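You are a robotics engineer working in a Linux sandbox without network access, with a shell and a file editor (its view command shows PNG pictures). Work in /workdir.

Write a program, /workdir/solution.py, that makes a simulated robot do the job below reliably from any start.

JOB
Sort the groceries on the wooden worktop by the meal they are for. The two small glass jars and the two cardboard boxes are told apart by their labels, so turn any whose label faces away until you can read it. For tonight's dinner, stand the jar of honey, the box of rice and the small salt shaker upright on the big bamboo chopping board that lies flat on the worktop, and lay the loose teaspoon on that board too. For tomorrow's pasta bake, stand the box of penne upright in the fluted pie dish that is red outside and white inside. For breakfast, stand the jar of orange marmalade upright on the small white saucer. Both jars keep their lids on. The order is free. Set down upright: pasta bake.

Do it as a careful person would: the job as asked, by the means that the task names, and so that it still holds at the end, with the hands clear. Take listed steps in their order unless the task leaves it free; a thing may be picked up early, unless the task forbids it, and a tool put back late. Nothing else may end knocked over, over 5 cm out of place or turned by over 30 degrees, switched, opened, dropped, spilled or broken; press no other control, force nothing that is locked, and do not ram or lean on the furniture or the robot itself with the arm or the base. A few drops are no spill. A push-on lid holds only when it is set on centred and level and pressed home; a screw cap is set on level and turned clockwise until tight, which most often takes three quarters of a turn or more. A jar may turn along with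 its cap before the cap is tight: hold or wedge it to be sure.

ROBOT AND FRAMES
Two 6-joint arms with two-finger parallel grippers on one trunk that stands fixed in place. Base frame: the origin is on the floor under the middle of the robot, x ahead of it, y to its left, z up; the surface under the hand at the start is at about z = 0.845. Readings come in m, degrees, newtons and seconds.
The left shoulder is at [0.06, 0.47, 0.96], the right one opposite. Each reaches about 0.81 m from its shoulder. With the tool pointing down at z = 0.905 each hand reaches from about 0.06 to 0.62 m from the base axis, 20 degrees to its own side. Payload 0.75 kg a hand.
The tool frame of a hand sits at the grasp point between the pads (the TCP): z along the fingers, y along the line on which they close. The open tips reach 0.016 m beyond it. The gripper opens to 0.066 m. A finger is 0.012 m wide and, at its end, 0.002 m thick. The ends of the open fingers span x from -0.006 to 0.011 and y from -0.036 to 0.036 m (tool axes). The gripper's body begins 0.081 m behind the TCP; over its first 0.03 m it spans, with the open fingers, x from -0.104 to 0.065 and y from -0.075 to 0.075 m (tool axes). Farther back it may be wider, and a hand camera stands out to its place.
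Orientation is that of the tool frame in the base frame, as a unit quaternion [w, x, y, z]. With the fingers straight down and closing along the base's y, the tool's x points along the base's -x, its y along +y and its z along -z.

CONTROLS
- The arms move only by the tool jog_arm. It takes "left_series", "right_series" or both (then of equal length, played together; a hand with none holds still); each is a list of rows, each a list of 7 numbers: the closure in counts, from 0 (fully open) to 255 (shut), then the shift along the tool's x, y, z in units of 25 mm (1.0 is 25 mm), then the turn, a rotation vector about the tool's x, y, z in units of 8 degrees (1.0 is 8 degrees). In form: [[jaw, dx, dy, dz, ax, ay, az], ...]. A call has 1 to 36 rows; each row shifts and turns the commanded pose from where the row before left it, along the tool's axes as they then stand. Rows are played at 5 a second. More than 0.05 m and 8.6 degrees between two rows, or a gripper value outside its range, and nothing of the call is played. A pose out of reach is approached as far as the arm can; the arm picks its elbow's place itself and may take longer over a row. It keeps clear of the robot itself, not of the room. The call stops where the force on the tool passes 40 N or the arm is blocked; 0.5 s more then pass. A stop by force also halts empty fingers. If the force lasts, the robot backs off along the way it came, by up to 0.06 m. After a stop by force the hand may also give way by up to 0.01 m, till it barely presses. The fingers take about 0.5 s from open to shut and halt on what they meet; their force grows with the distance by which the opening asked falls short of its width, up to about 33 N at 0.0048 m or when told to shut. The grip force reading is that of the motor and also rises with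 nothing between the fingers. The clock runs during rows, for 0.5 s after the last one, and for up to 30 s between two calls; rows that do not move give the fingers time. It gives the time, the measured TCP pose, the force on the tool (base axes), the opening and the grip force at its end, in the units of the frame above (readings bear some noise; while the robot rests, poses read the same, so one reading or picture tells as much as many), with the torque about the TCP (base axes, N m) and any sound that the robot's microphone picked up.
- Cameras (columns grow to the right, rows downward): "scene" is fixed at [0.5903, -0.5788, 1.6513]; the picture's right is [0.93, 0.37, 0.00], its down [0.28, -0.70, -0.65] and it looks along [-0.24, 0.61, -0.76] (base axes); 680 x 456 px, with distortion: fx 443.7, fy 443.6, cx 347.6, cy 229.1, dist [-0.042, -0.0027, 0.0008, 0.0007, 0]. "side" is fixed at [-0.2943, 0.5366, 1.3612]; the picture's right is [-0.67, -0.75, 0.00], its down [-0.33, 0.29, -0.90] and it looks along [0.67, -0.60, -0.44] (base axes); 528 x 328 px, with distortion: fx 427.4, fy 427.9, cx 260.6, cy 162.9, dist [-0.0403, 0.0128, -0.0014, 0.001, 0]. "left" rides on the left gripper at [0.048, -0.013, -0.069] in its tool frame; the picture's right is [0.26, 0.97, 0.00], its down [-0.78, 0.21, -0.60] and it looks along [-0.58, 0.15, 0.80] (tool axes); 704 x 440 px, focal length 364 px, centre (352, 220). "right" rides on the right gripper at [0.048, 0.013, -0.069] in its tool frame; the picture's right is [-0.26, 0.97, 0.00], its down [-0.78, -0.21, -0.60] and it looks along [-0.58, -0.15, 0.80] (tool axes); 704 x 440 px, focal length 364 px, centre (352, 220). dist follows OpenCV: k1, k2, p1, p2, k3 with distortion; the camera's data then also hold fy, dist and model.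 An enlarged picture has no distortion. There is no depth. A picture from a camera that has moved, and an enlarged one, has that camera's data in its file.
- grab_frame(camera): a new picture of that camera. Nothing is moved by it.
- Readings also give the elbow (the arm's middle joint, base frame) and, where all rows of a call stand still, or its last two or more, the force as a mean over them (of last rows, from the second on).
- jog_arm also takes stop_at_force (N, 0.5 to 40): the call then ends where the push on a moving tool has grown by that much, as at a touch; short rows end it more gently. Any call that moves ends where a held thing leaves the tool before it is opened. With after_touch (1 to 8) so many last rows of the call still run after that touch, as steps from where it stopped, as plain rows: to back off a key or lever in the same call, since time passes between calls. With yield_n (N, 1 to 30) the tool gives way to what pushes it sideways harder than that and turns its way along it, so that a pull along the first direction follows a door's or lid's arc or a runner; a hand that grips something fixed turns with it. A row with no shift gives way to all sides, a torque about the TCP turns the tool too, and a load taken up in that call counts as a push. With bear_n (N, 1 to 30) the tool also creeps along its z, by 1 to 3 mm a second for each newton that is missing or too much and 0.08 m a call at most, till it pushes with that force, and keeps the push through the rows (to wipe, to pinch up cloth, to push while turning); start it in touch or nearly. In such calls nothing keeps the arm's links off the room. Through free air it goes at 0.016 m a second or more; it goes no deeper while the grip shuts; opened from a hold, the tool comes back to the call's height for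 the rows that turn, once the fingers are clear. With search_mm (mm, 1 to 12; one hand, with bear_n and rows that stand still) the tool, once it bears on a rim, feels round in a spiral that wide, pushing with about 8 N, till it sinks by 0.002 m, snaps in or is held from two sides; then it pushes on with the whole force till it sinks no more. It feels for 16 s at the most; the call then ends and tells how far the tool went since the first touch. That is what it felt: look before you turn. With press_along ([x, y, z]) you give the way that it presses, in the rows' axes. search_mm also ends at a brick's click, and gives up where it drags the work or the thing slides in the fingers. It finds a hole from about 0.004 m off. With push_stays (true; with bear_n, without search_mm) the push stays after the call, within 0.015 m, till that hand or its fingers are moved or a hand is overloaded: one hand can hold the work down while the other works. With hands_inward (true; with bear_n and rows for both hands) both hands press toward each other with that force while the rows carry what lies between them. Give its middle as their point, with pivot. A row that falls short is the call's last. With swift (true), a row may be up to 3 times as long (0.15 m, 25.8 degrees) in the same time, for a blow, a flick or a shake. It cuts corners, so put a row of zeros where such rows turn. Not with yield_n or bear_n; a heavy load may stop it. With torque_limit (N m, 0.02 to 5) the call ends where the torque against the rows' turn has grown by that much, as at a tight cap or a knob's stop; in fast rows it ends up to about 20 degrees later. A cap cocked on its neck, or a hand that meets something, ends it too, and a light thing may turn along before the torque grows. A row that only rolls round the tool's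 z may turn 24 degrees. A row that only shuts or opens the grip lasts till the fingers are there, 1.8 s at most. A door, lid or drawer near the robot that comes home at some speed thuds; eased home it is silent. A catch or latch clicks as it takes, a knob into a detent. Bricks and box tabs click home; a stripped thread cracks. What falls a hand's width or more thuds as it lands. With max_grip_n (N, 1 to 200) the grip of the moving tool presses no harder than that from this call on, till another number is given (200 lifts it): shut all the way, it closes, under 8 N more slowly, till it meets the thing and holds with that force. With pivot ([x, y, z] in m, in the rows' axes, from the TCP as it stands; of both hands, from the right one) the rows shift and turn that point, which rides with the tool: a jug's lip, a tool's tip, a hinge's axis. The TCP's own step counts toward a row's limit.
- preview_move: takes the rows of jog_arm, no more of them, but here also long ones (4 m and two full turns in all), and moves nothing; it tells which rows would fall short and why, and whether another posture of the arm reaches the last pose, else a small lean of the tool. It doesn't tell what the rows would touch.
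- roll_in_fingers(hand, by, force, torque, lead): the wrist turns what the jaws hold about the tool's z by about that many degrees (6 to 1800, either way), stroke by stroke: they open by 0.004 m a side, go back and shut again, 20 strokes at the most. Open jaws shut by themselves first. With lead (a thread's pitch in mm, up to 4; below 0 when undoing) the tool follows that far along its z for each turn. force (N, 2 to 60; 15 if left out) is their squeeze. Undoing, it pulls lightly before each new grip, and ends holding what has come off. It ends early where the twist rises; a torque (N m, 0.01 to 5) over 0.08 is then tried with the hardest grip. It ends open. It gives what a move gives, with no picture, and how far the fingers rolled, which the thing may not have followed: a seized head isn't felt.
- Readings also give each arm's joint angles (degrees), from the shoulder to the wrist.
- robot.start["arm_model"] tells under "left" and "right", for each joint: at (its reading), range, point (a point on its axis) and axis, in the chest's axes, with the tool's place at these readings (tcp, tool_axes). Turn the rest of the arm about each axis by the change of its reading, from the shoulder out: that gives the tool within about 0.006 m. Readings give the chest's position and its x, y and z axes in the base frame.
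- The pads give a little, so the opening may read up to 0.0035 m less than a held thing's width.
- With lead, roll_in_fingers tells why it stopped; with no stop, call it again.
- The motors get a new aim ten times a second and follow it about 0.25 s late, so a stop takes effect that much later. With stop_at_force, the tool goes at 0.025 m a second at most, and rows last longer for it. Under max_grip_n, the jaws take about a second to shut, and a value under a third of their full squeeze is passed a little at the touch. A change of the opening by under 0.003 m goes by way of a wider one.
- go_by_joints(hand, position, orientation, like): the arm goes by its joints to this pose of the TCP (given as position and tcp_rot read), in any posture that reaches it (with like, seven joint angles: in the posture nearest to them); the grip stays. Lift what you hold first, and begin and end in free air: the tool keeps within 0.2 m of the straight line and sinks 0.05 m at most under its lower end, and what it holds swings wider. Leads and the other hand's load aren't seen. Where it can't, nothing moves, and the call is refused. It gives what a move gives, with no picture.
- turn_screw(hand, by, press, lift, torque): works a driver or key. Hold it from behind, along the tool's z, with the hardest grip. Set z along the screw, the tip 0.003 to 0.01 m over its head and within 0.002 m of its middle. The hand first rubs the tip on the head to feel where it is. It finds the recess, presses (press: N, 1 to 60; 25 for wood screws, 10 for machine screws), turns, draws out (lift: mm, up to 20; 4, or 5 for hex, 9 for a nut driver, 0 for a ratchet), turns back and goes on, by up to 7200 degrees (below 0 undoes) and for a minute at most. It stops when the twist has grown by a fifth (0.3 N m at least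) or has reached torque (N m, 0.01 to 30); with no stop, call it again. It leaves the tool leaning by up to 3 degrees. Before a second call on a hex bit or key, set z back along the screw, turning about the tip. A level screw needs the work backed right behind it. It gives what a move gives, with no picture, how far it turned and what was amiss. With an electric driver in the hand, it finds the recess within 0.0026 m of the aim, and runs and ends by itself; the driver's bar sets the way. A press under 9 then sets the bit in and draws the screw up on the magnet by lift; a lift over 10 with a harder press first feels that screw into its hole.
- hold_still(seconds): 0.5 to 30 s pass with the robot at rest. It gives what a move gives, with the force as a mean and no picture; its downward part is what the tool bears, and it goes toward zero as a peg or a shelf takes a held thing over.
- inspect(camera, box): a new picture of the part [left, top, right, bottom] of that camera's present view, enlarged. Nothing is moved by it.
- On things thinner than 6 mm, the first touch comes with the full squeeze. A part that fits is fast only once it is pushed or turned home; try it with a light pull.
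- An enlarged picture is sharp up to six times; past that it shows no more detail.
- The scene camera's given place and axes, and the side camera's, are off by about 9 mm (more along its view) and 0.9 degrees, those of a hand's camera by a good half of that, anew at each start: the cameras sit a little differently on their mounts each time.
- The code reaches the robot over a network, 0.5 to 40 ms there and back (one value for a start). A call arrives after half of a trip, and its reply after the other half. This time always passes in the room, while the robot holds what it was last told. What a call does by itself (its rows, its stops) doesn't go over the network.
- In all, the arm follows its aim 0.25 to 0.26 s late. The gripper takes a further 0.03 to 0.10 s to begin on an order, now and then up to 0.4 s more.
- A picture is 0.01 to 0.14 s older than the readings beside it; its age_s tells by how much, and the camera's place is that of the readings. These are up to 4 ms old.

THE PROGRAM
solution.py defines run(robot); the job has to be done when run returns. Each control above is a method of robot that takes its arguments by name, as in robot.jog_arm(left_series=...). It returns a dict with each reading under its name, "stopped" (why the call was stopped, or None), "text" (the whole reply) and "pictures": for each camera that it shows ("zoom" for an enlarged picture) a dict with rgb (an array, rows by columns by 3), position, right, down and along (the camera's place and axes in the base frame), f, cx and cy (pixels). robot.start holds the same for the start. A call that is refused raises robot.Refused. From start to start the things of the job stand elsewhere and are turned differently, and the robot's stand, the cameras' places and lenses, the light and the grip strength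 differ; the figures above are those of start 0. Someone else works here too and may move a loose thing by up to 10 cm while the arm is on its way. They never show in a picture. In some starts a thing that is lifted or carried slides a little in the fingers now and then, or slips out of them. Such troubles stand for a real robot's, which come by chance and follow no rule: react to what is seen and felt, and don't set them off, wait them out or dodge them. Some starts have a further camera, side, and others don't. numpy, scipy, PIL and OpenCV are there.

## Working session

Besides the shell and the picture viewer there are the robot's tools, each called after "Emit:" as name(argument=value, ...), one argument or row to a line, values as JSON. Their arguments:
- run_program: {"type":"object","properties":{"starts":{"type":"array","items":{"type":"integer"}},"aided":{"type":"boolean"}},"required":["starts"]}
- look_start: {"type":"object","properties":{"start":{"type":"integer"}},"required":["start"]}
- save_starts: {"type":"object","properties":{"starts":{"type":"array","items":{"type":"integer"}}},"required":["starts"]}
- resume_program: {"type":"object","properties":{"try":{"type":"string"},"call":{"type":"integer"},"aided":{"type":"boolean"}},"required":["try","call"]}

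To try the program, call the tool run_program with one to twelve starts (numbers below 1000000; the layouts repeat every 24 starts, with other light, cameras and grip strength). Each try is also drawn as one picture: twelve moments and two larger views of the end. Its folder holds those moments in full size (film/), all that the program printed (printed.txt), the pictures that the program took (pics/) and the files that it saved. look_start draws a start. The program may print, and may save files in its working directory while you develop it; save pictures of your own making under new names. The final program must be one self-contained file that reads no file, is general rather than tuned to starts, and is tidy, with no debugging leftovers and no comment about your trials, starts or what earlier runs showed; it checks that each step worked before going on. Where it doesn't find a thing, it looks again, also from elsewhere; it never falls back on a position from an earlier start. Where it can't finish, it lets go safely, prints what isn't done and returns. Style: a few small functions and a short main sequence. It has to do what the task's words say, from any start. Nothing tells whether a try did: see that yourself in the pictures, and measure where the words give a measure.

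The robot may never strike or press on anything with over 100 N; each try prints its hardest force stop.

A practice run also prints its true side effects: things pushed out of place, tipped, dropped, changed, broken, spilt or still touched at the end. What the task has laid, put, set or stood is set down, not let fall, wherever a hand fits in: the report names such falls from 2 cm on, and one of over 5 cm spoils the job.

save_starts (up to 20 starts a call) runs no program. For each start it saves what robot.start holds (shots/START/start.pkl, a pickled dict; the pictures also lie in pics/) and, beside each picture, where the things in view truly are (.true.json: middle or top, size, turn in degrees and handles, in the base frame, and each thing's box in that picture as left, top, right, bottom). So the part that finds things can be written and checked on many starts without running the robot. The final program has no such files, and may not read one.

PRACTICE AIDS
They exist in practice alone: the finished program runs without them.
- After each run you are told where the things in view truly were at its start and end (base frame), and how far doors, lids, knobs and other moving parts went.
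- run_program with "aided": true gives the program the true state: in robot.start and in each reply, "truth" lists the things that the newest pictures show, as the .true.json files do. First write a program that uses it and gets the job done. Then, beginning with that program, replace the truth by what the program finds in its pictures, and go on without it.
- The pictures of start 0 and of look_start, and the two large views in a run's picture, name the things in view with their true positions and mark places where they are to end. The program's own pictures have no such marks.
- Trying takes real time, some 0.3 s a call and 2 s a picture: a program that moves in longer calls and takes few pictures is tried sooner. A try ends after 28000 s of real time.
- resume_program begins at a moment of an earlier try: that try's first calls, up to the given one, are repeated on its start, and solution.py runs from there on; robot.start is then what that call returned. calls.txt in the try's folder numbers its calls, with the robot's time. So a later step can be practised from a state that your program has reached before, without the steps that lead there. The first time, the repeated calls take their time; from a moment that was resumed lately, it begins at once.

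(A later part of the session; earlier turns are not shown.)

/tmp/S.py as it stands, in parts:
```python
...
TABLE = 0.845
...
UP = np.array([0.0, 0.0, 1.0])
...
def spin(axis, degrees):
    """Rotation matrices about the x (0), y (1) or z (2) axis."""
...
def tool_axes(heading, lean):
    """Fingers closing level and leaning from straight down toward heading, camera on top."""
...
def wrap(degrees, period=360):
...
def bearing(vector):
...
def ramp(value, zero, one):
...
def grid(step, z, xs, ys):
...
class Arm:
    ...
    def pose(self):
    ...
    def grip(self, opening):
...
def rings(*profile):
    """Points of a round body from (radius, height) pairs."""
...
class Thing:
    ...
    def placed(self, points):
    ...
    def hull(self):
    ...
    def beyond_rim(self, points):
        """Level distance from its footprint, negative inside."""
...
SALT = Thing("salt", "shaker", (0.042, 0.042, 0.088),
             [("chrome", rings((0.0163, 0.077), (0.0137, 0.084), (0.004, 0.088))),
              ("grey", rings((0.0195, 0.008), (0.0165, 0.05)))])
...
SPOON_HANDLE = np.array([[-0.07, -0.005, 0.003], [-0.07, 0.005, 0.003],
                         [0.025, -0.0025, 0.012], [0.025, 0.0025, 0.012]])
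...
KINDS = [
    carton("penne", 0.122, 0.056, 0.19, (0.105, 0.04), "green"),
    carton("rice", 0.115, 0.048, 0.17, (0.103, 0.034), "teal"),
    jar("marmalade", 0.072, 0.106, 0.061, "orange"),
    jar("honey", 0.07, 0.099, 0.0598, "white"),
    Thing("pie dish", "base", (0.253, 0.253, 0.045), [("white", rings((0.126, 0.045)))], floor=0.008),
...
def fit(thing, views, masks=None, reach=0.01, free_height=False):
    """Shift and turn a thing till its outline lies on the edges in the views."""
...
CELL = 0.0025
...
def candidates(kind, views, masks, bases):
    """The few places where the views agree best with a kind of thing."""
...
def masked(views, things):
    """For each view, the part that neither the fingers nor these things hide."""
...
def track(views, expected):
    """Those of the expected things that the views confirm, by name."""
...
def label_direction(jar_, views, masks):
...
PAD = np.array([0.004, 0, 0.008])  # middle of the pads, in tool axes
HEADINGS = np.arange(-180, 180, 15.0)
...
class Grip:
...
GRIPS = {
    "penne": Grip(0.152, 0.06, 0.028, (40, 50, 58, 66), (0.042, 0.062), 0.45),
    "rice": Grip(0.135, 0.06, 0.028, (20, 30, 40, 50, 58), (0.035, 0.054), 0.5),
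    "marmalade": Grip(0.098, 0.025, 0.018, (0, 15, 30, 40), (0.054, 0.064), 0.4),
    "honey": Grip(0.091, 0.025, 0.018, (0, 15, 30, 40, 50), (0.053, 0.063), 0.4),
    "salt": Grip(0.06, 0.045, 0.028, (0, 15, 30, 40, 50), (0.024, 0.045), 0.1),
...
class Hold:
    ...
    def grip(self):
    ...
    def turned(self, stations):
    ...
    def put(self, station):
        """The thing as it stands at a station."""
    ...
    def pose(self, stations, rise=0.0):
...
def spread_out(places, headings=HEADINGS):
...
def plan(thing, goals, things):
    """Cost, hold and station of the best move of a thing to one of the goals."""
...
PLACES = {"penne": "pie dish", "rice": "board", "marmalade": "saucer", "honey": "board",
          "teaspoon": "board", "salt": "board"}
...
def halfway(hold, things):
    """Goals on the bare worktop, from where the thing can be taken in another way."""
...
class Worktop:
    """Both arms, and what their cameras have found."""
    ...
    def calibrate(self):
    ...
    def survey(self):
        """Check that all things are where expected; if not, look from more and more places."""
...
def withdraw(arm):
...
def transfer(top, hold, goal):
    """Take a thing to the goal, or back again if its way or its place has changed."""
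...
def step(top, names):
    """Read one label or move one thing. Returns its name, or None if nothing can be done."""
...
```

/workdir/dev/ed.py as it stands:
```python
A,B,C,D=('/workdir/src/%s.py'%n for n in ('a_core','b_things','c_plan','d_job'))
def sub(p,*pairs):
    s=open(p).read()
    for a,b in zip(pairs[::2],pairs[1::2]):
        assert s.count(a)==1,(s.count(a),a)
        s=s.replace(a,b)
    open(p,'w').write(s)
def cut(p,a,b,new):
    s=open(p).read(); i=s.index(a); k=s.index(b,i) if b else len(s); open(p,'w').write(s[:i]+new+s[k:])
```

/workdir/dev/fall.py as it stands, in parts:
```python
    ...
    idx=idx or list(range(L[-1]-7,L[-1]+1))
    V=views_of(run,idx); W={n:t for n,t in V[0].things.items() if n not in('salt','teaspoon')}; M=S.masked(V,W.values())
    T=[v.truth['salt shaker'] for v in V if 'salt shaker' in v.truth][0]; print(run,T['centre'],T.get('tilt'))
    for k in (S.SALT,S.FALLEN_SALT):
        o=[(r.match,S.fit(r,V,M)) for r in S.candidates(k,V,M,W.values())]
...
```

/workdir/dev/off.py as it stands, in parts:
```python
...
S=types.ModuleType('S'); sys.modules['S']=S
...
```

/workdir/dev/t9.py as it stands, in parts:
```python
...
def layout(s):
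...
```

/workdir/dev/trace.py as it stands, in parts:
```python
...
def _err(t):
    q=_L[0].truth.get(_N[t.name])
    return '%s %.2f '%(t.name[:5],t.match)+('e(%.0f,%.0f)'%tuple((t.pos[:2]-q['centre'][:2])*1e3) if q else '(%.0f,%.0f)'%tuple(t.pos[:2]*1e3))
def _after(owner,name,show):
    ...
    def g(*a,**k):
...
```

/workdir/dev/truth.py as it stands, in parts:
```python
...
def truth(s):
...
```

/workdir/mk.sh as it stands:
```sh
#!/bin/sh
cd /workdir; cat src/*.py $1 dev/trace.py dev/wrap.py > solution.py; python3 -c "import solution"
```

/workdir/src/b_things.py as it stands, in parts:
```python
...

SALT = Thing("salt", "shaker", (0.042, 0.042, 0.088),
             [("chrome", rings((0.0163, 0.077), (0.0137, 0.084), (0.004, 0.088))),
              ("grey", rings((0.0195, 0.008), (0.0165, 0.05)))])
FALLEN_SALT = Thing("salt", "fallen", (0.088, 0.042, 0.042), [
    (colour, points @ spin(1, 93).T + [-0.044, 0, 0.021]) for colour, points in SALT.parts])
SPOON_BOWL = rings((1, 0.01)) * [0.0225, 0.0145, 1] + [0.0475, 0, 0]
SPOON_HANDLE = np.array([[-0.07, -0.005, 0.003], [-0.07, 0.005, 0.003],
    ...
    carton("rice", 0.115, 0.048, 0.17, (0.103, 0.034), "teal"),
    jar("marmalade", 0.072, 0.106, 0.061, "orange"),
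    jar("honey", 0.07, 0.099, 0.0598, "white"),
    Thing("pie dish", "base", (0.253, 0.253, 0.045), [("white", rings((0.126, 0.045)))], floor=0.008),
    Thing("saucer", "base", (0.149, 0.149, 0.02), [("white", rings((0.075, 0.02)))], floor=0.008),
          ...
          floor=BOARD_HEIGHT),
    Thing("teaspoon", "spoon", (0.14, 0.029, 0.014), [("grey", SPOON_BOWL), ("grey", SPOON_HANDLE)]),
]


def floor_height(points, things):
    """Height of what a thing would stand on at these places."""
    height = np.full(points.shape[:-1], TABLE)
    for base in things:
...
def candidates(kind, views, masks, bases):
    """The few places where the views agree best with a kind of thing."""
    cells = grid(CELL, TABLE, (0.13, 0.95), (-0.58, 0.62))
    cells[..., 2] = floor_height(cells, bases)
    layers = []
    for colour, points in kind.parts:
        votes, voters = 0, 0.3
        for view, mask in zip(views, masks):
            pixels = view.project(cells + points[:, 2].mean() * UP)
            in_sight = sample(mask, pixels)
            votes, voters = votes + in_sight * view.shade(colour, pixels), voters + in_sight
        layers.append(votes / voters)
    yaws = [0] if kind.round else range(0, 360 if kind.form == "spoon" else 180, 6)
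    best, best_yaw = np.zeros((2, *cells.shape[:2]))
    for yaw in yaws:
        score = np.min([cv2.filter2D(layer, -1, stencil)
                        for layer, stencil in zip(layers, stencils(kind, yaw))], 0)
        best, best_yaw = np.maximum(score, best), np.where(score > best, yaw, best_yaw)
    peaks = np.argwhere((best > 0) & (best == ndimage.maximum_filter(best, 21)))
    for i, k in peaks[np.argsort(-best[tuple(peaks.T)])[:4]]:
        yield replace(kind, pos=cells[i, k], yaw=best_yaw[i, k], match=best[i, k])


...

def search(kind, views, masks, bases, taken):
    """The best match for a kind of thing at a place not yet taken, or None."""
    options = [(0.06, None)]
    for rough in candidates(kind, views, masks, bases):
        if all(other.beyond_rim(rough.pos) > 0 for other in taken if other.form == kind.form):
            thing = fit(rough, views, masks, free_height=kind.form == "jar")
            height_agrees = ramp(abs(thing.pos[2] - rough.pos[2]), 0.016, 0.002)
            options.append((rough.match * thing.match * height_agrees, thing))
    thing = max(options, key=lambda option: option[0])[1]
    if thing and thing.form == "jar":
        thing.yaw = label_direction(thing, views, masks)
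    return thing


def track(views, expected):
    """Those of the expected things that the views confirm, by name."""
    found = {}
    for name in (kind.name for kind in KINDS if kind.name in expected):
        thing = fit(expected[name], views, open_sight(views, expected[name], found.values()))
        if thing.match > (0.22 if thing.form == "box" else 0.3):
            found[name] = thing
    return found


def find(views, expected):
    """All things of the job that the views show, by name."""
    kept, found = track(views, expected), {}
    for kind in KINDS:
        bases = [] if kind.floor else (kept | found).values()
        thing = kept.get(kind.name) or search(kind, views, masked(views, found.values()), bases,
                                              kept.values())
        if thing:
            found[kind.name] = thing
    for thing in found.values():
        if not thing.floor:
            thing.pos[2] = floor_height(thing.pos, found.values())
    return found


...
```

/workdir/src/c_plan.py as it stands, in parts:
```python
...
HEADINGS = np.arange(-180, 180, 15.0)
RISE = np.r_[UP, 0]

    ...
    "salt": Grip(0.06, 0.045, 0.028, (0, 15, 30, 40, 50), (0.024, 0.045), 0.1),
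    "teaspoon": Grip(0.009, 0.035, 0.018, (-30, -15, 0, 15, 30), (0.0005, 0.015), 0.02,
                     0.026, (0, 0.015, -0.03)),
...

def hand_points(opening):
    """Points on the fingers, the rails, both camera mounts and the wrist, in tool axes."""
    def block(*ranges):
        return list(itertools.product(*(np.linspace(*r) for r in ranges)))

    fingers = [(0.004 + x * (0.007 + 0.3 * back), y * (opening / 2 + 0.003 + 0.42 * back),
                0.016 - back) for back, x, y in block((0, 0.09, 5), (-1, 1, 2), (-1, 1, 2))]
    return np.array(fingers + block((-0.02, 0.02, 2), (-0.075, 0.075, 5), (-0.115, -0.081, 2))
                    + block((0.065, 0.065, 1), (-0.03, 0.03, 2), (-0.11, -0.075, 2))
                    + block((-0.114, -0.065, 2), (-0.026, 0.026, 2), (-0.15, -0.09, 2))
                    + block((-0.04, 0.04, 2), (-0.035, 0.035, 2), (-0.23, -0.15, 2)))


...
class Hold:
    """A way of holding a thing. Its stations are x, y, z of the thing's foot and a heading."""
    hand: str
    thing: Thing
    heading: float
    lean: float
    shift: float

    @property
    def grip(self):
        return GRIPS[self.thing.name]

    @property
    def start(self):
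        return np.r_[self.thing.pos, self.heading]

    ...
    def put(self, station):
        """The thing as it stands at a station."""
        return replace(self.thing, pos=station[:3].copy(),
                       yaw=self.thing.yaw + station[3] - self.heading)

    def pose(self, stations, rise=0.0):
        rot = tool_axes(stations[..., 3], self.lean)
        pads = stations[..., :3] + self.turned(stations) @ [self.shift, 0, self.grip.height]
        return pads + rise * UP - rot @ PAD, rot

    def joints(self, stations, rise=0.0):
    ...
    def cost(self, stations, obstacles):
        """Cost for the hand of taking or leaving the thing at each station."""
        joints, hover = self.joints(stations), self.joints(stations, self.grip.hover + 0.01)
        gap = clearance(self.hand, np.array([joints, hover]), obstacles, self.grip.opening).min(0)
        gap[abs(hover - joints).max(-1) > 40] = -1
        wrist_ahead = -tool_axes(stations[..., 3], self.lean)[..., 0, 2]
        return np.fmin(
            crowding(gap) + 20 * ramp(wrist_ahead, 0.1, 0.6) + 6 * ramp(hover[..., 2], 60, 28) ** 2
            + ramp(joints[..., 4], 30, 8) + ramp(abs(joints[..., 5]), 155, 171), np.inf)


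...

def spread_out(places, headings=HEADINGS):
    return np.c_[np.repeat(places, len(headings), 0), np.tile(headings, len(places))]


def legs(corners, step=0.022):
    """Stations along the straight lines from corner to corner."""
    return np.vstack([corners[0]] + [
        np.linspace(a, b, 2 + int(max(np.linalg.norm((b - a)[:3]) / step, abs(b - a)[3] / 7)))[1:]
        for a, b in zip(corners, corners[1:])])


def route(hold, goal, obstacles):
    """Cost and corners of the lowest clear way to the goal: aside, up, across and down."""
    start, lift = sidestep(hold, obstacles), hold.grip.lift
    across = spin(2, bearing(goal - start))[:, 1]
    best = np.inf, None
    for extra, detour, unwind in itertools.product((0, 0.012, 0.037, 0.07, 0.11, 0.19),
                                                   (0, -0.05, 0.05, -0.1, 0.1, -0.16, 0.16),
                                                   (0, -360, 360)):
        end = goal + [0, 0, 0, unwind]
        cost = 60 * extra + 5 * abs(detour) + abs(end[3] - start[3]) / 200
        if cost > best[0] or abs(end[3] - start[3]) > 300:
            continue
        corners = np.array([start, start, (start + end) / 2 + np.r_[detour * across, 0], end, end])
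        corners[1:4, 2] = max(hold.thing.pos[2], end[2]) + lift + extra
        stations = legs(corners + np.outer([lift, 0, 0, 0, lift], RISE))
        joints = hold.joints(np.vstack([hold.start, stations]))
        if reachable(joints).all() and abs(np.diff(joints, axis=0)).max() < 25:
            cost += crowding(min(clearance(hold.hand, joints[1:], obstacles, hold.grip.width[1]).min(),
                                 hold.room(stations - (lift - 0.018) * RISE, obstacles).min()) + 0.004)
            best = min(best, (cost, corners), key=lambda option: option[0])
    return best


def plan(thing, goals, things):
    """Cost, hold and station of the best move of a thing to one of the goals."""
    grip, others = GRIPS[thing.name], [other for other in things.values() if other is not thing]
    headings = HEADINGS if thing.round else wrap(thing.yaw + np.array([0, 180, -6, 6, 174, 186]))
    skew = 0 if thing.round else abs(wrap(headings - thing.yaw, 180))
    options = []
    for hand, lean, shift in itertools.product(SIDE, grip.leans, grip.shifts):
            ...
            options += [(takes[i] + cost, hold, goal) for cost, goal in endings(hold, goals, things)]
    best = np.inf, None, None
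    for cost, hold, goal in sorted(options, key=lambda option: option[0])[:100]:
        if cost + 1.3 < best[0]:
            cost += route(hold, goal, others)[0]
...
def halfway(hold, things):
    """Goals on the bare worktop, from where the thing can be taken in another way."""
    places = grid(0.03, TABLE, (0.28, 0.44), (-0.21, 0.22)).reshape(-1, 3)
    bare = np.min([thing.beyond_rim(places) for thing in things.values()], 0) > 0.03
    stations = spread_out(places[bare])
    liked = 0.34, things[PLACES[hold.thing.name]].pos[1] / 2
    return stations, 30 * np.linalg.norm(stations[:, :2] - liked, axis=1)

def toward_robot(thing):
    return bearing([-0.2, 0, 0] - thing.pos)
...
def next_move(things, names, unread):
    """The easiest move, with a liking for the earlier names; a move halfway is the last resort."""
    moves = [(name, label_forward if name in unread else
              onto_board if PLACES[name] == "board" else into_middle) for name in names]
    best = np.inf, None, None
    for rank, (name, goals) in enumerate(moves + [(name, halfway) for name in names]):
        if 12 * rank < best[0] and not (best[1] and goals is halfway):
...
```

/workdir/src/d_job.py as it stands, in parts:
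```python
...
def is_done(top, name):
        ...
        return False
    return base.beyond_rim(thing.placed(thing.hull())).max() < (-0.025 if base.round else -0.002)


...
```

View /workdir/view/m.png

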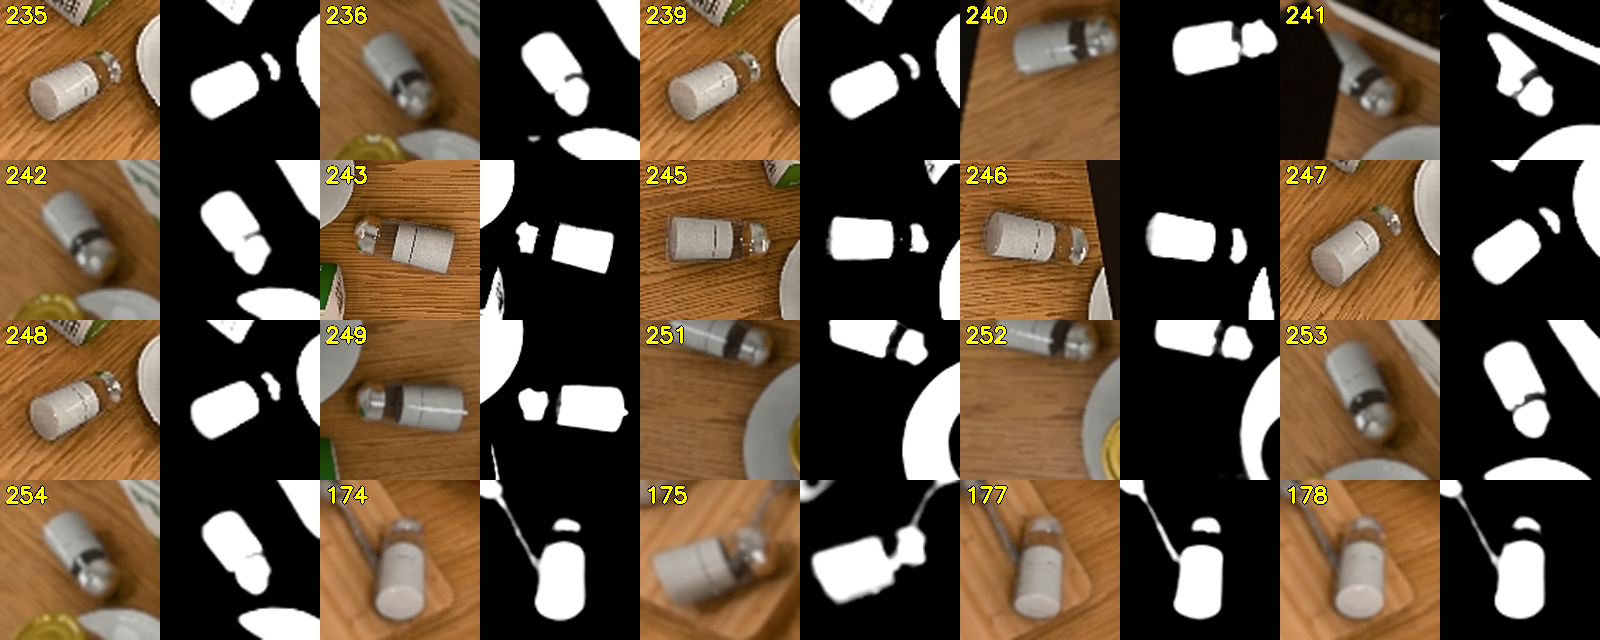

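```bash
cd /workdir && python3 - <<'EOF'
import sys; sys.path.insert(0,'dev')
from ed import *
cut(B,'SALT = Thing("salt", "shaker"','SPOON_BOWL = ','')
sub(B,'''    SALT,
''','''    Thing("salt", "shaker", (0.042, 0.042, 0.088),
          [("chrome", rings((0.0163, 0.077), (0.0137, 0.084), (0.004, 0.088))),
           ("grey", rings((0.0195, 0.008), (0.0165, 0.05)))]),
''','''("grey", SPOON_HANDLE)]),
]
''','''("grey", SPOON_HANDLE)]),
]
KIND = {kind.name: kind for kind in KINDS}
FALLEN = [Thing("salt", "fallen", (0.088, 0.042, 0.042), [
    ("grey", rings(*profile) @ spin(1, 93).T + [-0.044, 0, 0.021])
    for profile in ([(0.013, 0.074), (0.009, 0.085)], [(0.019, 0.005), (0.0165, 0.055)])])]
''','''range(0, 360 if kind.form == "spoon" else 180, 6)''','''range(0, 180 if kind.form in ("box", "base") else 360, 6)''',
'''    cells = grid(CELL, TABLE, (0.13, 0.95), (-0.58, 0.62))''','''    cells = grid(CELL, TABLE, (0.13, 0.95 if kind.floor else 0.82), (-0.58, 0.62))''',
'''    for rough in candidates(kind, views, masks, bases):
''','''    shapes = [shape for shape in KINDS + FALLEN if shape.name == kind.name]
    for rough in (rough for shape in shapes for rough in candidates(shape, views, masks, bases)):
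''','''    for name in (kind.name for kind in KINDS if kind.name in expected):''','''    for name in (name for name in KIND if name in expected):''')
sub(C,'RISE = np.r_[UP, 0]','RISE = np.r_[UP, 0, 0]',
'''    "teaspoon": Grip(''','''    "fallen": Grip(0.019, 0.045, 0.028, (-50, -40, -30, 20, 30, 40), (0.024, 0.045), 0.1, 0.058),
    "teaspoon": Grip(''',
'''    """A way of holding a thing. Its stations are x, y, z of the thing's foot and a heading."""
''','''    """A way of holding a thing. Its stations are x, y, z of the thing's foot, heading and pitch."""
''','''        return GRIPS[self.thing.name]
''','''        return grip_for(self.thing)
''','''def hand_points(''','''def grip_for(thing):
    return GRIPS.get(thing.form, GRIPS[thing.name])


def hand_points(''',
'np.r_[self.thing.pos, self.heading]','np.r_[self.thing.pos, self.heading, 0]',
'''        return replace(self.thing, pos=station[:3].copy(),
''','''        return replace(KIND[self.thing.name] if station[4] else self.thing, pos=station[:3].copy(),
''','''        rot = tool_axes(stations[..., 3], self.lean)
        pads = stations[..., :3] + self.turned(stations) @ [self.shift, 0, self.grip.height]
        return pads + rise * UP - rot @ PAD, rot
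''','''        rot = tool_axes(stations[..., 3], self.lean + stations[..., 4])
        pads = stations[..., :3] + self.turned(stations) @ [self.shift, 0, self.grip.height]
        stood_up = ramp(abs(stations[..., 4:]), 0, 45) * (self.thing.size[0] / 2 - self.grip.height)
        return pads + (rise + stood_up) * UP - rot @ PAD, rot
''','''        wrist_ahead = -tool_axes(stations[..., 3], self.lean)[..., 0, 2]
''','''        wrist_ahead = -self.pose(stations)[1][..., 0, 2]
''','''def spread_out(places, headings=HEADINGS):
    return np.c_[np.repeat(places, len(headings), 0), np.tile(headings, len(places))]
''','''def spread_out(places, headings=HEADINGS, pitch=0):
    attitudes = [(heading, pitch) for heading in headings]
    return np.c_[np.repeat(places, len(headings), 0), np.tile(attitudes, (len(places), 1))]
''','''    return np.vstack([corners[0]] + [
        np.linspace(a, b, 2 + int(max(np.linalg.norm((b - a)[:3]) / step, abs(b - a)[3] / 7)))[1:]
        for a, b in zip(corners, corners[1:])])
''','''    return np.vstack([corners[0]] + [
        np.linspace(a, b, 2 + int(max(np.linalg.norm((b - a)[:3]) / step, *abs(b - a)[3:] / 7)))[1:]
        for a, b in zip(corners, corners[1:])])
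''','goal + [0, 0, 0, unwind]','goal + [0, 0, 0, unwind, 0]',
'''    across = spin(2, bearing(goal - start))[:, 1]''','''    across = np.r_[spin(2, bearing(goal - start))[:, 1], 0, 0]''','np.r_[detour * across, 0]','detour * across',
'grip, others = GRIPS[thing.name],','grip, others = grip_for(thing),',
'''    """Goals on the bare worktop, from where the thing can be taken in another way."""''','''    """Goals upright on the bare worktop, from where the thing can be taken in another way."""''',
'''    stations = spread_out(places[bare])
''','''    top_ahead = abs(wrap(hold.heading - hold.thing.yaw)) < 90
    pitch = (90 if top_ahead else -90) * (hold.thing.form == "fallen")
    stations = spread_out(places[bare], pitch=pitch)
''','''    moves = [(name, label_forward if name in unread else
              onto_board if PLACES[name] == "board" else into_middle) for name in names]
''','''    moves = [(name, label_forward if name in unread else
              onto_board if PLACES[name] == "board" else into_middle)
             for name in names if things[name].form != "fallen"]
''')
sub(D,'''    return base.beyond_rim(thing.placed(thing.hull())).max() < (-0.025 if base.round else -0.002)
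''','''    margin = -base.beyond_rim(thing.placed(thing.hull())).max()
    return thing.form != "fallen" and margin > (0.025 if base.round else 0.002)
''')
sub('dev/fall.py','(S.SALT,S.FALLEN_SALT)',"(S.KIND['salt'],S.FALLEN[0])")
EOF
python3 dev/fall.py; cat > dev/t10.py <<'EOF'
"""offline: plans for a fallen shaker with all else in place"""
from t9 import *
def go(s):
    W=layout(s%24); b=W['board']; rng=np.random.default_rng(s)
    for n,d,y in (('rice',(.06,0),-30),('honey',(-.045,.058),0),('teaspoon',(-.142,-.025),90)): W[n]=S.replace(W[n],pos=b.pos+[*d,.018],yaw=y)
    W['penne']=S.replace(W['penne'],pos=W['pie dish'].pos+.008*S.UP,yaw=50); W['marmalade']=S.replace(W['marmalade'],pos=W['saucer'].pos+.008*S.UP)
    while 1:
        t=S.replace(S.FALLEN[0],pos=b.pos+[rng.uniform(-.3,-.05),rng.uniform(-.22,0),0],yaw=rng.uniform(-180,180)); H=t.placed(S.grid(.005,0,(-.044,.045),(-.02,.021)).reshape(-1,3))
        on=b.beyond_rim(t.pos)<-.01; t.pos[2]+=.018*on
        if all(o.beyond_rim(H).min()>0 for o in W.values() if o.name!='salt' and not (o is b and on)): break
    W['salt']=t; c,h,g=S.plan(t,S.halfway,W)
    gap=min(o.beyond_rim(H).min() for o in W.values() if o.name!='salt' and not (o is b and on))
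    return t.yaw,'%4.0f %s gap%.0f %s'%(t.yaw,t.pos,gap*1e3,h and '%.0f %s lean%d %s'%(c,h.hand[0],h.lean,g[3:]))
import multiprocessing as mp
R=sorted(mp.Pool(2).map(go,range(48)))
for a,b in zip(R[:24],R[24:]): print(a[1].ljust(62),b[1])
print(sum('None' in r[1] for r in R))
EOF
OMP_NUM_THREADS=1 python3 dev/t10.py
```

```text
018_start32 [0.403, 0.015, 0.864] 93
   shaker [0.257 0.457] 0.24*0.08 [0.391 0.066] 0.22*0.26 [0.246 0.072] 0.20*0.15 [0.244 0.017] 0.20*0.18
   fallen [0.405 0.017] 0.52*0.53 [ 0.595 -0.446] 0.34*0.39 [ 0.234 -0.161] 0.32*0.21 [ 0.795 -0.542] 0.29*0.31
015_start6 [0.55, 0.096, 0.884] 96
   shaker [0.292 0.58 ] 0.32*0.15 [ 0.737 -0.538] 0.26*0.22 [0.528 0.111] 0.23*0.19 [ 0.536 -0.59 ] 0.21*0.05
   fallen [0.544 0.1  ] 0.41*0.32 [ 0.765 -0.547] 0.34*0.30 [ 0.784 -0.546] 0.32*0.19 [0.163 0.506] 0.32*0.16
019_start40 [0.441, -0.021, 0.889] 0
   shaker [ 0.445 -0.02 ] 0.54*0.69 [0.207 0.048] 0.29*0.15 [ 0.206 -0.401] 0.25*0.19 [ 0.74  -0.396] 0.20*0.18
   fallen [0.201 0.059] 0.38*0.30 [ 0.204 -0.484] 0.32*0.31 [ 0.203 -0.428] 0.32*0.30 [0.203 0.421] 0.27*0.23
019_start45 [0.363, 0.015, 0.889] 0
   shaker [0.36  0.015] 0.54*0.71 [0.199 0.065] 0.27*0.12 [ 0.797 -0.438] 0.26*0.24 [ 0.734 -0.449] 0.22*0.25
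   fallen [0.279 0.633] 0.40*0.22 [ 0.811 -0.455] 0.32*0.30 [ 0.194 -0.42 ] 0.31*0.27 [0.195 0.06 ] 0.29*0.29
019_start46 [0.444, 0.01, 0.889] 0
   shaker [0.441 0.009] 0.49*0.48 [ 0.2  -0.41] 0.22*0.14 [ 0.206 -0.042] 0.22*0.16 [0.207 0.082] 0.21*0.14
   fallen [ 0.194 -0.423] 0.32*0.30 [ 0.195 -0.486] 0.31*0.30 [0.195 0.024] 0.29*0.30 [0.195 0.417] 0.26*0.23
-173 [ 0.453 -0.04   0.845] gap19 None                           23 [0.311 0.213 0.845] gap54 24 l lean30 [-180.  -90.]
-165 [0.449 0.059 0.845] gap11 14 l lean-50 [-90.  90.]          52 [0.538 0.005 0.845] gap1 None
-164 [0.509 0.138 0.863] gap1 8 l lean40 [ 90. -90.]             54 [0.417 0.    0.845] gap5 23 l lean30 [-180.  -90.]
-156 [0.413 0.052 0.845] gap13 None                              70 [0.315 0.167 0.845] gap62 9 l lean30 [-180.  -90.]
-148 [ 0.382 -0.006  0.845] gap7 None                            72 [0.317 0.187 0.845] gap61 11 l lean30 [-180.  -90.]
-136 [0.538 0.173 0.863] gap26 8 l lean40 [ 90. -90.]            76 [0.485 0.033 0.863] gap0 None
-135 [0.579 0.169 0.863] gap23 13 l lean40 [ 90. -90.]           78 [0.525 0.154 0.863] gap1 None
-127 [0.351 0.076 0.845] gap7 None                               79 [0.411 0.005 0.845] gap4 14 l lean30 [-180.  -90.]
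-121 [0.516 0.029 0.863] gap15 10 r lean40 [-180.  -90.]         83 [ 0.489 -0.038  0.845] gap16 20 l lean-50 [15. 90.]
-112 [0.353 0.158 0.845] gap22 11 l lean-50 [-90.  90.]          96 [0.503 0.145 0.863] gap13 None
 -96 [0.54  0.094 0.863] gap32 None                             101 [0.493 0.012 0.863] gap3 13 l lean40 [-135.  -90.]
 -93 [0.291 0.092 0.845] gap15 None                             104 [0.371 0.205 0.845] gap9 16 l lean30 [-180.  -90.]
 -65 [0.422 0.217 0.845] gap3 19 l lean30 [105. -90.]           105 [0.417 0.077 0.845] gap15 12 l lean-50 [15. 90.]
 -65 [0.366 0.163 0.845] gap58 11 l lean30 [-165.  -90.]        107 [0.291 0.131 0.845] gap30 9 l lean30 [-180.  -90.]
 -60 [0.441 0.009 0.845] gap43 26 r lean30 [-150.  -90.]        112 [0.506 0.188 0.863] gap10 None
 -51 [0.354 0.03  0.845] gap15 22 r lean30 [-165.  -90.]        113 [0.355 0.066 0.845] gap8 None
 -44 [0.38  0.126 0.845] gap37 21 l lean30 [-165.  -90.]        118 [0.392 0.165 0.845] gap80 7 l lean30 [-180.  -90.]
 -27 [ 0.466 -0.004  0.845] gap17 None                          118 [ 0.529 -0.054  0.845] gap10 20 l lean-50 [ 0. 90.]
 -24 [0.436 0.021 0.845] gap15 None                             127 [0.368 0.094 0.845] gap26 12 l lean30 [150. -90.]
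 -23 [0.519 0.154 0.863] gap8 None                              142 [0.335 0.038 0.845] gap8 None
  -6 [ 0.341 -0.028  0.845] gap26 28 r lean30 [-180.  -90.]     152 [0.305 0.102 0.845] gap57 8 l lean30 [ 90. -90.]
   7 [0.303 0.061 0.845] gap16 35 l lean30 [-180.  -90.]        171 [0.464 0.021 0.845] gap33 None
  14 [0.297 0.166 0.845] gap67 25 l lean30 [-180.  -90.]        171 [0.526 0.062 0.863] gap24 8 l lean40 [ 90. -90.]
  21 [0.551 0.035 0.845] gap12 None                             174 [0.291 0.083 0.845] gap73 9 l lean30 [ 90. -90.]
18
```

```bash
cd /workdir && python3 - <<'EOF'
import sys; sys.path.insert(0,'dev')
from ed import *
sub(C,'''def spread_out(places, headings=HEADINGS, pitch=0):
    attitudes = [(heading, pitch) for heading in headings]
''','''def spread_out(places, headings=HEADINGS):
    attitudes = [(heading, 0) for heading in headings]
''','Goals upright on the bare','Goals on the bare','''    top_ahead = abs(wrap(hold.heading - hold.thing.yaw)) < 90
    pitch = (90 if top_ahead else -90) * (hold.thing.form == "fallen")
    stations = spread_out(places[bare], pitch=pitch)
''','''    stations = spread_out(places[bare])
''','''def toward_robot(''','''def stand_up(hold, things):
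    """Goals that stand a fallen thing up or, failing that, lay it with its top to the left arm."""
    lying, costs = halfway(hold, things)
    top = wrap(hold.thing.yaw - hold.heading)
    standing = lying + [0, 0, 0, 0, 90 if abs(top) < 90 else -90]
    return np.r_[standing, lying], np.r_[costs, costs + 30 + abs(wrap(lying[:, 3] + top - 130)) / 5]


def toward_robot(''','(-50, -40, -30, 20, 30, 40), (0.024, 0.045), 0.1, 0.058)','(-50, -20, 0, 15, 30, 40), (0.024, 0.045), 0.1, 0.052)')
cut(C,'    moves = [(name, label_forward','    best = np.inf, None, None\n    for rank','''    moves = [(name, label_forward if name in unread else
              stand_up if things[name].form == "fallen" else
              onto_board if PLACES[name] == "board" else into_middle) for name in names]
''')
cut(B,'def search(kind','def track(','''def plausible(thing, known):
    """A thing is not where a like one stands, and can only have fallen on its way to the board."""
    if thing.form == "fallen":
        return "board" in known and known["board"].beyond_rim(thing.pos) < 0.18
    return all(other.beyond_rim(thing.pos) > 0 for other in known.values() if other.form == thing.form)


def search(kind, views, masks, bases, known):
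    """The best plausible match for a kind of thing, or None."""
    options = [(0.06, None)]
    shapes = [shape for shape in KINDS + FALLEN if shape.name == kind.name]
    for rough in (rough for shape in shapes for rough in candidates(shape, views, masks, bases)):
        if plausible(rough, known):
            thing = fit(rough, views, masks, free_height=kind.form == "jar")
            height_agrees = ramp(abs(thing.pos[2] - rough.pos[2]), 0.016, 0.002)
            options.append((rough.match * thing.match * height_agrees, thing))
    thing = max(options, key=lambda option: option[0])[1]
    if thing and thing.form == "jar":
        thing.yaw = label_direction(thing, views, masks)
    return thing


''')
sub('dev/t10.py',"c,h,g=S.plan(t,S.halfway,W)","c,h,g=S.plan(t,S.stand_up,W); two=''\n    if h and not g[4]: W['salt']=h.put(g); c,h,g=S.plan(W['salt'],S.stand_up,W); two='TWO '","'%.0f %s lean%d %s'%(c,","two+'%.0f %s lean%d %s'%(c,",
"for a,b in zip(R[:24],R[24:]): print(a[1].ljust(62),b[1])","for r in R:\n    if 'None' in r[1] or 'TWO' in r[1]: print(r[1])")
EOF
OMP_NUM_THREADS=1 python3 dev/t10.py
```

```text
-173 [ 0.453 -0.04   0.845] gap19 TWO 12 r lean30 [-165.  -90.]
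-156 [0.413 0.052 0.845] gap13 TWO 12 l lean30 [105. -90.]
-148 [ 0.382 -0.006  0.845] gap7 TWO 9 l lean30 [ 90. -90.]
-127 [0.351 0.076 0.845] gap7 TWO 9 l lean30 [105. -90.]
 -96 [0.54  0.094 0.863] gap32 TWO 9 l lean30 [ 90. -90.]
 -93 [0.291 0.092 0.845] gap15 TWO 11 l lean30 [105. -90.]
 -27 [ 0.466 -0.004  0.845] gap17 TWO 9 l lean30 [-180.  -90.]
 -24 [0.436 0.021 0.845] gap15 TWO 9 l lean30 [-165.  -90.]
 -23 [0.519 0.154 0.863] gap8 None
  21 [0.551 0.035 0.845] gap12 TWO 7 l lean30 [-180.  -90.]
  52 [0.538 0.005 0.845] gap1 TWO 7 l lean30 [-165.  -90.]
  76 [0.485 0.033 0.863] gap0 None
  78 [0.525 0.154 0.863] gap1 TWO 9 l lean30 [150. -90.]
  96 [0.503 0.145 0.863] gap13 TWO 8 l lean30 [150. -90.]
 112 [0.506 0.188 0.863] gap10 TWO 11 l lean30 [-180.  -90.]
 113 [0.355 0.066 0.845] gap8 None
 142 [0.335 0.038 0.845] gap8 None
 171 [0.464 0.021 0.845] gap33 TWO 10 l lean30 [105. -90.]
4
```

```bash
cd /workdir && python3 - <<'EOF'
import sys; sys.path.insert(0,'dev')
from ed import *
sub(B,'''        thing = kept.get(kind.name) or search(kind, views, masked(views, found.values()), bases,
                                              kept.values())
''','''        thing = kept.get(kind.name) or search(kind, views, masked(views, found.values()), bases, kept)
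''')
sub('dev/trace.py',"'%s %.2f '%(t.name[:5],","'%s %.2f '%('FALLEN' if t.form=='fallen' else t.name[:5],")
EOF
cat > dev/x_fall.py <<'EOF'


def run(robot):
    """practice: lay the shaker on its side by hand, then stand it up again"""
    top = Worktop(robot)
    for arm in top.arms.values(): withdraw(arm)
    top.calibrate(); rng=np.random.default_rng(int(abs(top.things['salt'].pos[1])*1e5))
    def state(w): T=robot.truth['salt shaker']; print(w,'seen',top.things.get('salt') and top.things['salt'].form,'tilt',T['tilt'],T['centre'])
    def lay(pitch):
        def goals(h,t): s,c=halfway(h,t); return s+[0,0,0,0,pitch],c+rng.uniform(0,5,len(c))+(pitch==0)*abs(wrap(s[:,3]+h.thing.yaw-h.heading-want))/3
        c,h,g=plan(top.things['salt'],goals,top.things)
        try: transfer(top,h,g)
        except Setback as e: print(e)
        top.survey(); state('laid')
    for i in range(2):
        want=rng.uniform(-120,30); lay(-90)
        if i and 'salt' in top.things: lay(0)
        for k in range(4):
            if 'salt' not in top.things or top.things['salt'].form!='fallen': break
            step(top,['salt']); top.survey(); state('step')
        if 'salt' not in top.things or top.things['salt'].form=='fallen': break
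EOF
./mk.sh dev/x_fall.py
```

```text
(no output)
```

Emit:
run_program(
  starts=[18,33,37,41],
  aided=true,
)

```text
start 18: the program ran to its end; ended at 516 s after 367 calls; force stops 0; side effects: none; picture: runs/020_start18/film.png
truly, at the start (base frame, m): honey jar middle [0.346, 0.217, 0.893], turned 92.0 degrees; bamboo chopping board middle [0.59, 0.22, 0.854], turned -90.0 degrees; fragrant rice box middle [0.414, 0.384, 0.93], turned -178.0 degrees; salt shaker middle [0.427, 0.056, 0.889], turned -149.0 degrees; teaspoon middle [0.267, 0.328, 0.852], turned 81.0 degrees; pasta box middle [0.445, -0.046, 0.94], turned -90.0 degrees; pie dish middle [0.631, -0.103, 0.867], turned -4.0 degrees; orange marmalade jar middle [0.324, -0.17, 0.896], turned 95.0 degrees; saucer middle [0.3, 0.0, 0.855], turned -90.0 degrees; lid middle [0.346, 0.217, 0.937], turned 92.0 degrees; spray bottle trigger middle [0.516, -0.457, 1.07], turned to -0.0 degrees (shut 0.0, open 20.0); spray bottle middle [0.55, -0.47, 0.98], turned -20.0 degrees; lid middle [0.324, -0.17, 0.944], turned 94.0 degrees; sponge middle [0.52, -0.32, 0.861]; egg middle [0.3, 0.61, 0.866], turned -90.0 degrees
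truly, at the end (base frame, m): honey jar middle [0.318, 0.24, 0.893], turned 65.0 degrees; bamboo chopping board middle [0.59, 0.22, 0.854], turned -90.0 degrees; fragrant rice box middle [0.414, 0.384, 0.93], turned -178.0 degrees; salt shaker middle [0.336, 0.142, 0.889], turned -5.0 degrees; teaspoon middle [0.267, 0.328, 0.852], turned 81.0 degrees; pasta box middle [0.451, -0.051, 0.94], turned -93.0 degrees; pie dish middle [0.631, -0.103, 0.867], turned -4.0 degrees; orange marmalade jar middle [0.324, -0.17, 0.896], turned 95.0 degrees; saucer middle [0.3, 0.0, 0.855], turned -90.0 degrees; spray bottle trigger middle [0.516, -0.457, 1.07], turned to -0.0 degrees (shut 0.0, open 20.0); lid middle [0.318, 0.24, 0.937], turned 65.0 degrees
truly, parts that move: spray bottle trigger turns from 0 (shut) to 20 (open) degrees: -0 at the start, -0 to -0 on the way, -0 at the end; left double base unit door turns from 0 (shut) to 108 (open) degrees: 0 at the start, 0 to 0 on the way, 0 at the end
laid seen fallen tilt 93 [0.297, 0.158, 0.864]
step seen shaker tilt 0 [0.365, 0.141, 0.889]
laid seen fallen tilt 93 [0.291, 0.14, 0.864]
laid seen fallen tilt 93 [0.373, 0.179, 0.863]
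step seen fallen tilt 93 [0.332, 0.115, 0.863]
step seen fallen tilt 93 [0.398, 0.047, 0.863]
step seen shaker tilt 0 [0.336, 0.142, 0.889]
real s 571 cpu 66

start 33: the program ran to its end; ended at 360 s after 267 calls; force stops 0; side effects: none; picture: runs/020_start33/film.png
truly, at the start (base frame, m): honey jar middle [0.358, 0.087, 0.893], turned -173.0 degrees; bamboo chopping board middle [0.59, 0.12, 0.854], turned -90.0 degrees; fragrant rice box middle [0.35, 0.266, 0.93], turned -77.0 degrees; salt shaker middle [0.416, -0.086, 0.889], turned 70.0 degrees; teaspoon middle [0.26, 0.193, 0.852], turned -100.0 degrees; pasta box middle [0.42, -0.21, 0.94], turned -90.0 degrees; pie dish middle [0.61, -0.21, 0.867], turned -90.0 degrees; orange marmalade jar middle [0.319, -0.291, 0.896], turned -175.0 degrees; saucer middle [0.289, -0.106, 0.855], turned -94.0 degrees; lid middle [0.358, 0.087, 0.937], turned -173.0 degrees; lid middle [0.319, -0.291, 0.944], turned -175.0 degrees
truly, at the end (base frame, m): honey jar middle [0.365, 0.093, 0.893], turned 179.0 degrees; bamboo chopping board middle [0.59, 0.12, 0.854], turned -90.0 degrees; fragrant rice box middle [0.35, 0.266, 0.93], turned -77.0 degrees; salt shaker middle [0.277, 0.033, 0.889], turned 85.0 degrees; teaspoon middle [0.26, 0.193, 0.852], turned -100.0 degrees; pasta box middle [0.42, -0.21, 0.94], turned -90.0 degrees; pie dish middle [0.61, -0.21, 0.867], turned -90.0 degrees; orange marmalade jar middle [0.319, -0.291, 0.896], turned -175.0 degrees; saucer middle [0.289, -0.106, 0.855], turned -94.0 degrees; spray bottle trigger middle [0.515, -0.558, 1.07], turned to -0.0 degrees (shut 0.0, open 20.0); lid middle [0.319, -0.291, 0.944], turned -175.0 degrees
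truly, parts that move: spray bottle trigger turns from 0 (shut) to 20 (open) degrees: -0 at the start, -0 to -0 on the way, -0 at the end; top drawer slides from 0 (shut) to 475 (open) mm: 0 at the start, 0 to 0 on the way, 0 at the end; kitchen scale tare button slides from 0 (shut) to 2 (open) mm: -0 at the start, -0 to -0 on the way, -0 at the end; left double base unit door turns from 0 (shut) to 108 (open) degrees: 0 at the start, 0 to 0 on the way, 0 at the end
its way or its place is not as planned
laid seen shaker tilt 0 [0.417, -0.088, 0.889]
laid seen fallen tilt 95 [0.29, 0.068, 0.865]
laid seen fallen tilt 93 [0.373, -0.003, 0.863]
step seen shaker tilt 0 [0.277, 0.033, 0.889]
real s 382 cpu 45

start 37: the program ran to its end; ended at 588 s after 410 calls; force stops 0; side effects: salt shaker tipped; picture: runs/020_start37/film.png
truly, at the start (base frame, m): honey jar middle [0.349, 0.192, 0.893], turned -83.0 degrees; bamboo chopping board middle [0.59, 0.22, 0.854], turned -90.0 degrees; fragrant rice box middle [0.339, 0.371, 0.93], turned -82.0 degrees; salt shaker middle [0.422, 0.041, 0.889], turned 156.0 degrees; teaspoon middle [0.235, 0.27, 0.852], turned 91.0 degrees; pasta box middle [0.42, -0.11, 0.94], turned -90.0 degrees; pie dish middle [0.61, -0.11, 0.867], turned -90.0 degrees; orange marmalade jar middle [0.296, -0.212, 0.896], turned -121.0 degrees; saucer middle [0.275, 0.001, 0.855], turned 84.0 degrees; lid middle [0.349, 0.192, 0.937], turned -83.0 degrees; lid middle [0.296, -0.212, 0.944], turned -121.0 degrees; sponge middle [0.52, -0.32, 0.861]; egg middle [0.3, 0.61, 0.866], turned -90.0 degrees
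truly, at the end (base frame, m): honey jar middle [0.344, 0.22, 0.893], turned -92.0 degrees; bamboo chopping board middle [0.59, 0.22, 0.854], turned -90.0 degrees; fragrant rice box middle [0.339, 0.371, 0.93], turned -82.0 degrees; salt shaker middle [0.338, 0.123, 0.863], turned 16.0 degrees; teaspoon middle [0.235, 0.27, 0.852], turned 91.0 degrees; pasta box middle [0.42, -0.11, 0.94], turned -90.0 degrees; pie dish middle [0.61, -0.11, 0.867], turned -90.0 degrees; orange marmalade jar middle [0.296, -0.212, 0.896], turned -121.0 degrees; saucer middle [0.275, 0.001, 0.855], turned 84.0 degrees; spray bottle trigger middle [0.516, -0.457, 1.07], turned to -0.0 degrees (shut 0.0, open 20.0)
truly, parts that move: spray bottle trigger turns from 0 (shut) to 20 (open) degrees: -0 at the start, -0 to -0 on the way, -0 at the end; left double base unit door turns from 0 (shut) to 108 (open) degrees: 0 at the start, 0 to 0 on the way, 0 at the end
laid seen fallen tilt 93 [0.308, 0.138, 0.863]
step seen shaker tilt 0 [0.428, 0.031, 0.889]
laid seen fallen tilt 93 [0.347, 0.14, 0.863]
laid seen fallen tilt 93 [0.396, 0.064, 0.863]
salt: its way is not as planned
step seen fallen tilt 93 [0.396, 0.064, 0.863]
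salt: its way is not as planned
step seen fallen tilt 93 [0.396, 0.064, 0.863]
salt: its way is not as planned
step seen fallen tilt 93 [0.396, 0.064, 0.863]
step seen fallen tilt 93 [0.338, 0.123, 0.863]
real s 641 cpu 91

start 41: the program ran to its end; ended at 435 s after 308 calls; force stops 0; side effects: none; picture: runs/020_start41/film.png
truly, at the start (base frame, m): honey jar middle [0.396, 0.209, 0.893], turned -27.0 degrees; bamboo chopping board middle [0.64, 0.22, 0.854], turned -90.0 degrees; fragrant rice box middle [0.429, 0.434, 0.93], turned 82.0 degrees; salt shaker middle [0.474, 0.057, 0.889], turned 51.0 degrees; teaspoon middle [0.294, 0.189, 0.852], turned 92.0 degrees; pasta box middle [0.47, -0.11, 0.94], turned -90.0 degrees; pie dish middle [0.669, -0.087, 0.867], turned -85.0 degrees; orange marmalade jar middle [0.318, -0.135, 0.896], turned -80.0 degrees; saucer middle [0.35, 0.0, 0.855], turned -90.0 degrees; lid middle [0.318, -0.135, 0.944], turned -80.0 degrees; lid middle [0.396, 0.209, 0.937], turned -27.0 degrees; egg middle [0.35, 0.61, 0.866], turned -90.0 degrees; sponge middle [0.57, -0.32, 0.861]
truly, at the end (base frame, m): honey jar middle [0.394, 0.214, 0.893], turned -36.0 degrees; bamboo chopping board middle [0.64, 0.22, 0.854], turned -90.0 degrees; fragrant rice box middle [0.429, 0.434, 0.93], turned 82.0 degrees; salt shaker middle [0.34, 0.122, 0.889], turned 169.0 degrees; teaspoon middle [0.294, 0.189, 0.852], turned 92.0 degrees; pasta box middle [0.47, -0.11, 0.94], turned -90.0 degrees; pie dish middle [0.669, -0.087, 0.867], turned -85.0 degrees; orange marmalade jar middle [0.318, -0.135, 0.896], turned -80.0 degrees; saucer middle [0.35, 0.0, 0.855], turned -90.0 degrees; spray bottle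 trigger middle [0.566, -0.457, 1.07], turned to -0.0 degrees (shut 0.0, open 20.0)
truly, parts that move: spray bottle trigger turns from 0 (shut) to 20 (open) degrees: -0 at the start, -0 to -0 on the way, -0 at the end; left double base unit door turns from 0 (shut) to 108 (open) degrees: 0 at the start, 0 to 0 on the way, 0 at the end
laid seen fallen tilt 93 [0.372, 0.135, 0.863]
step seen shaker tilt 0 [0.423, 0.089, 0.889]
laid seen fallen tilt 93 [0.38, 0.133, 0.864]
laid seen fallen tilt 109 [0.429, 0.094, 0.873]
step seen shaker tilt 0 [0.34, 0.122, 0.889]
real s 466 cpu 64
```

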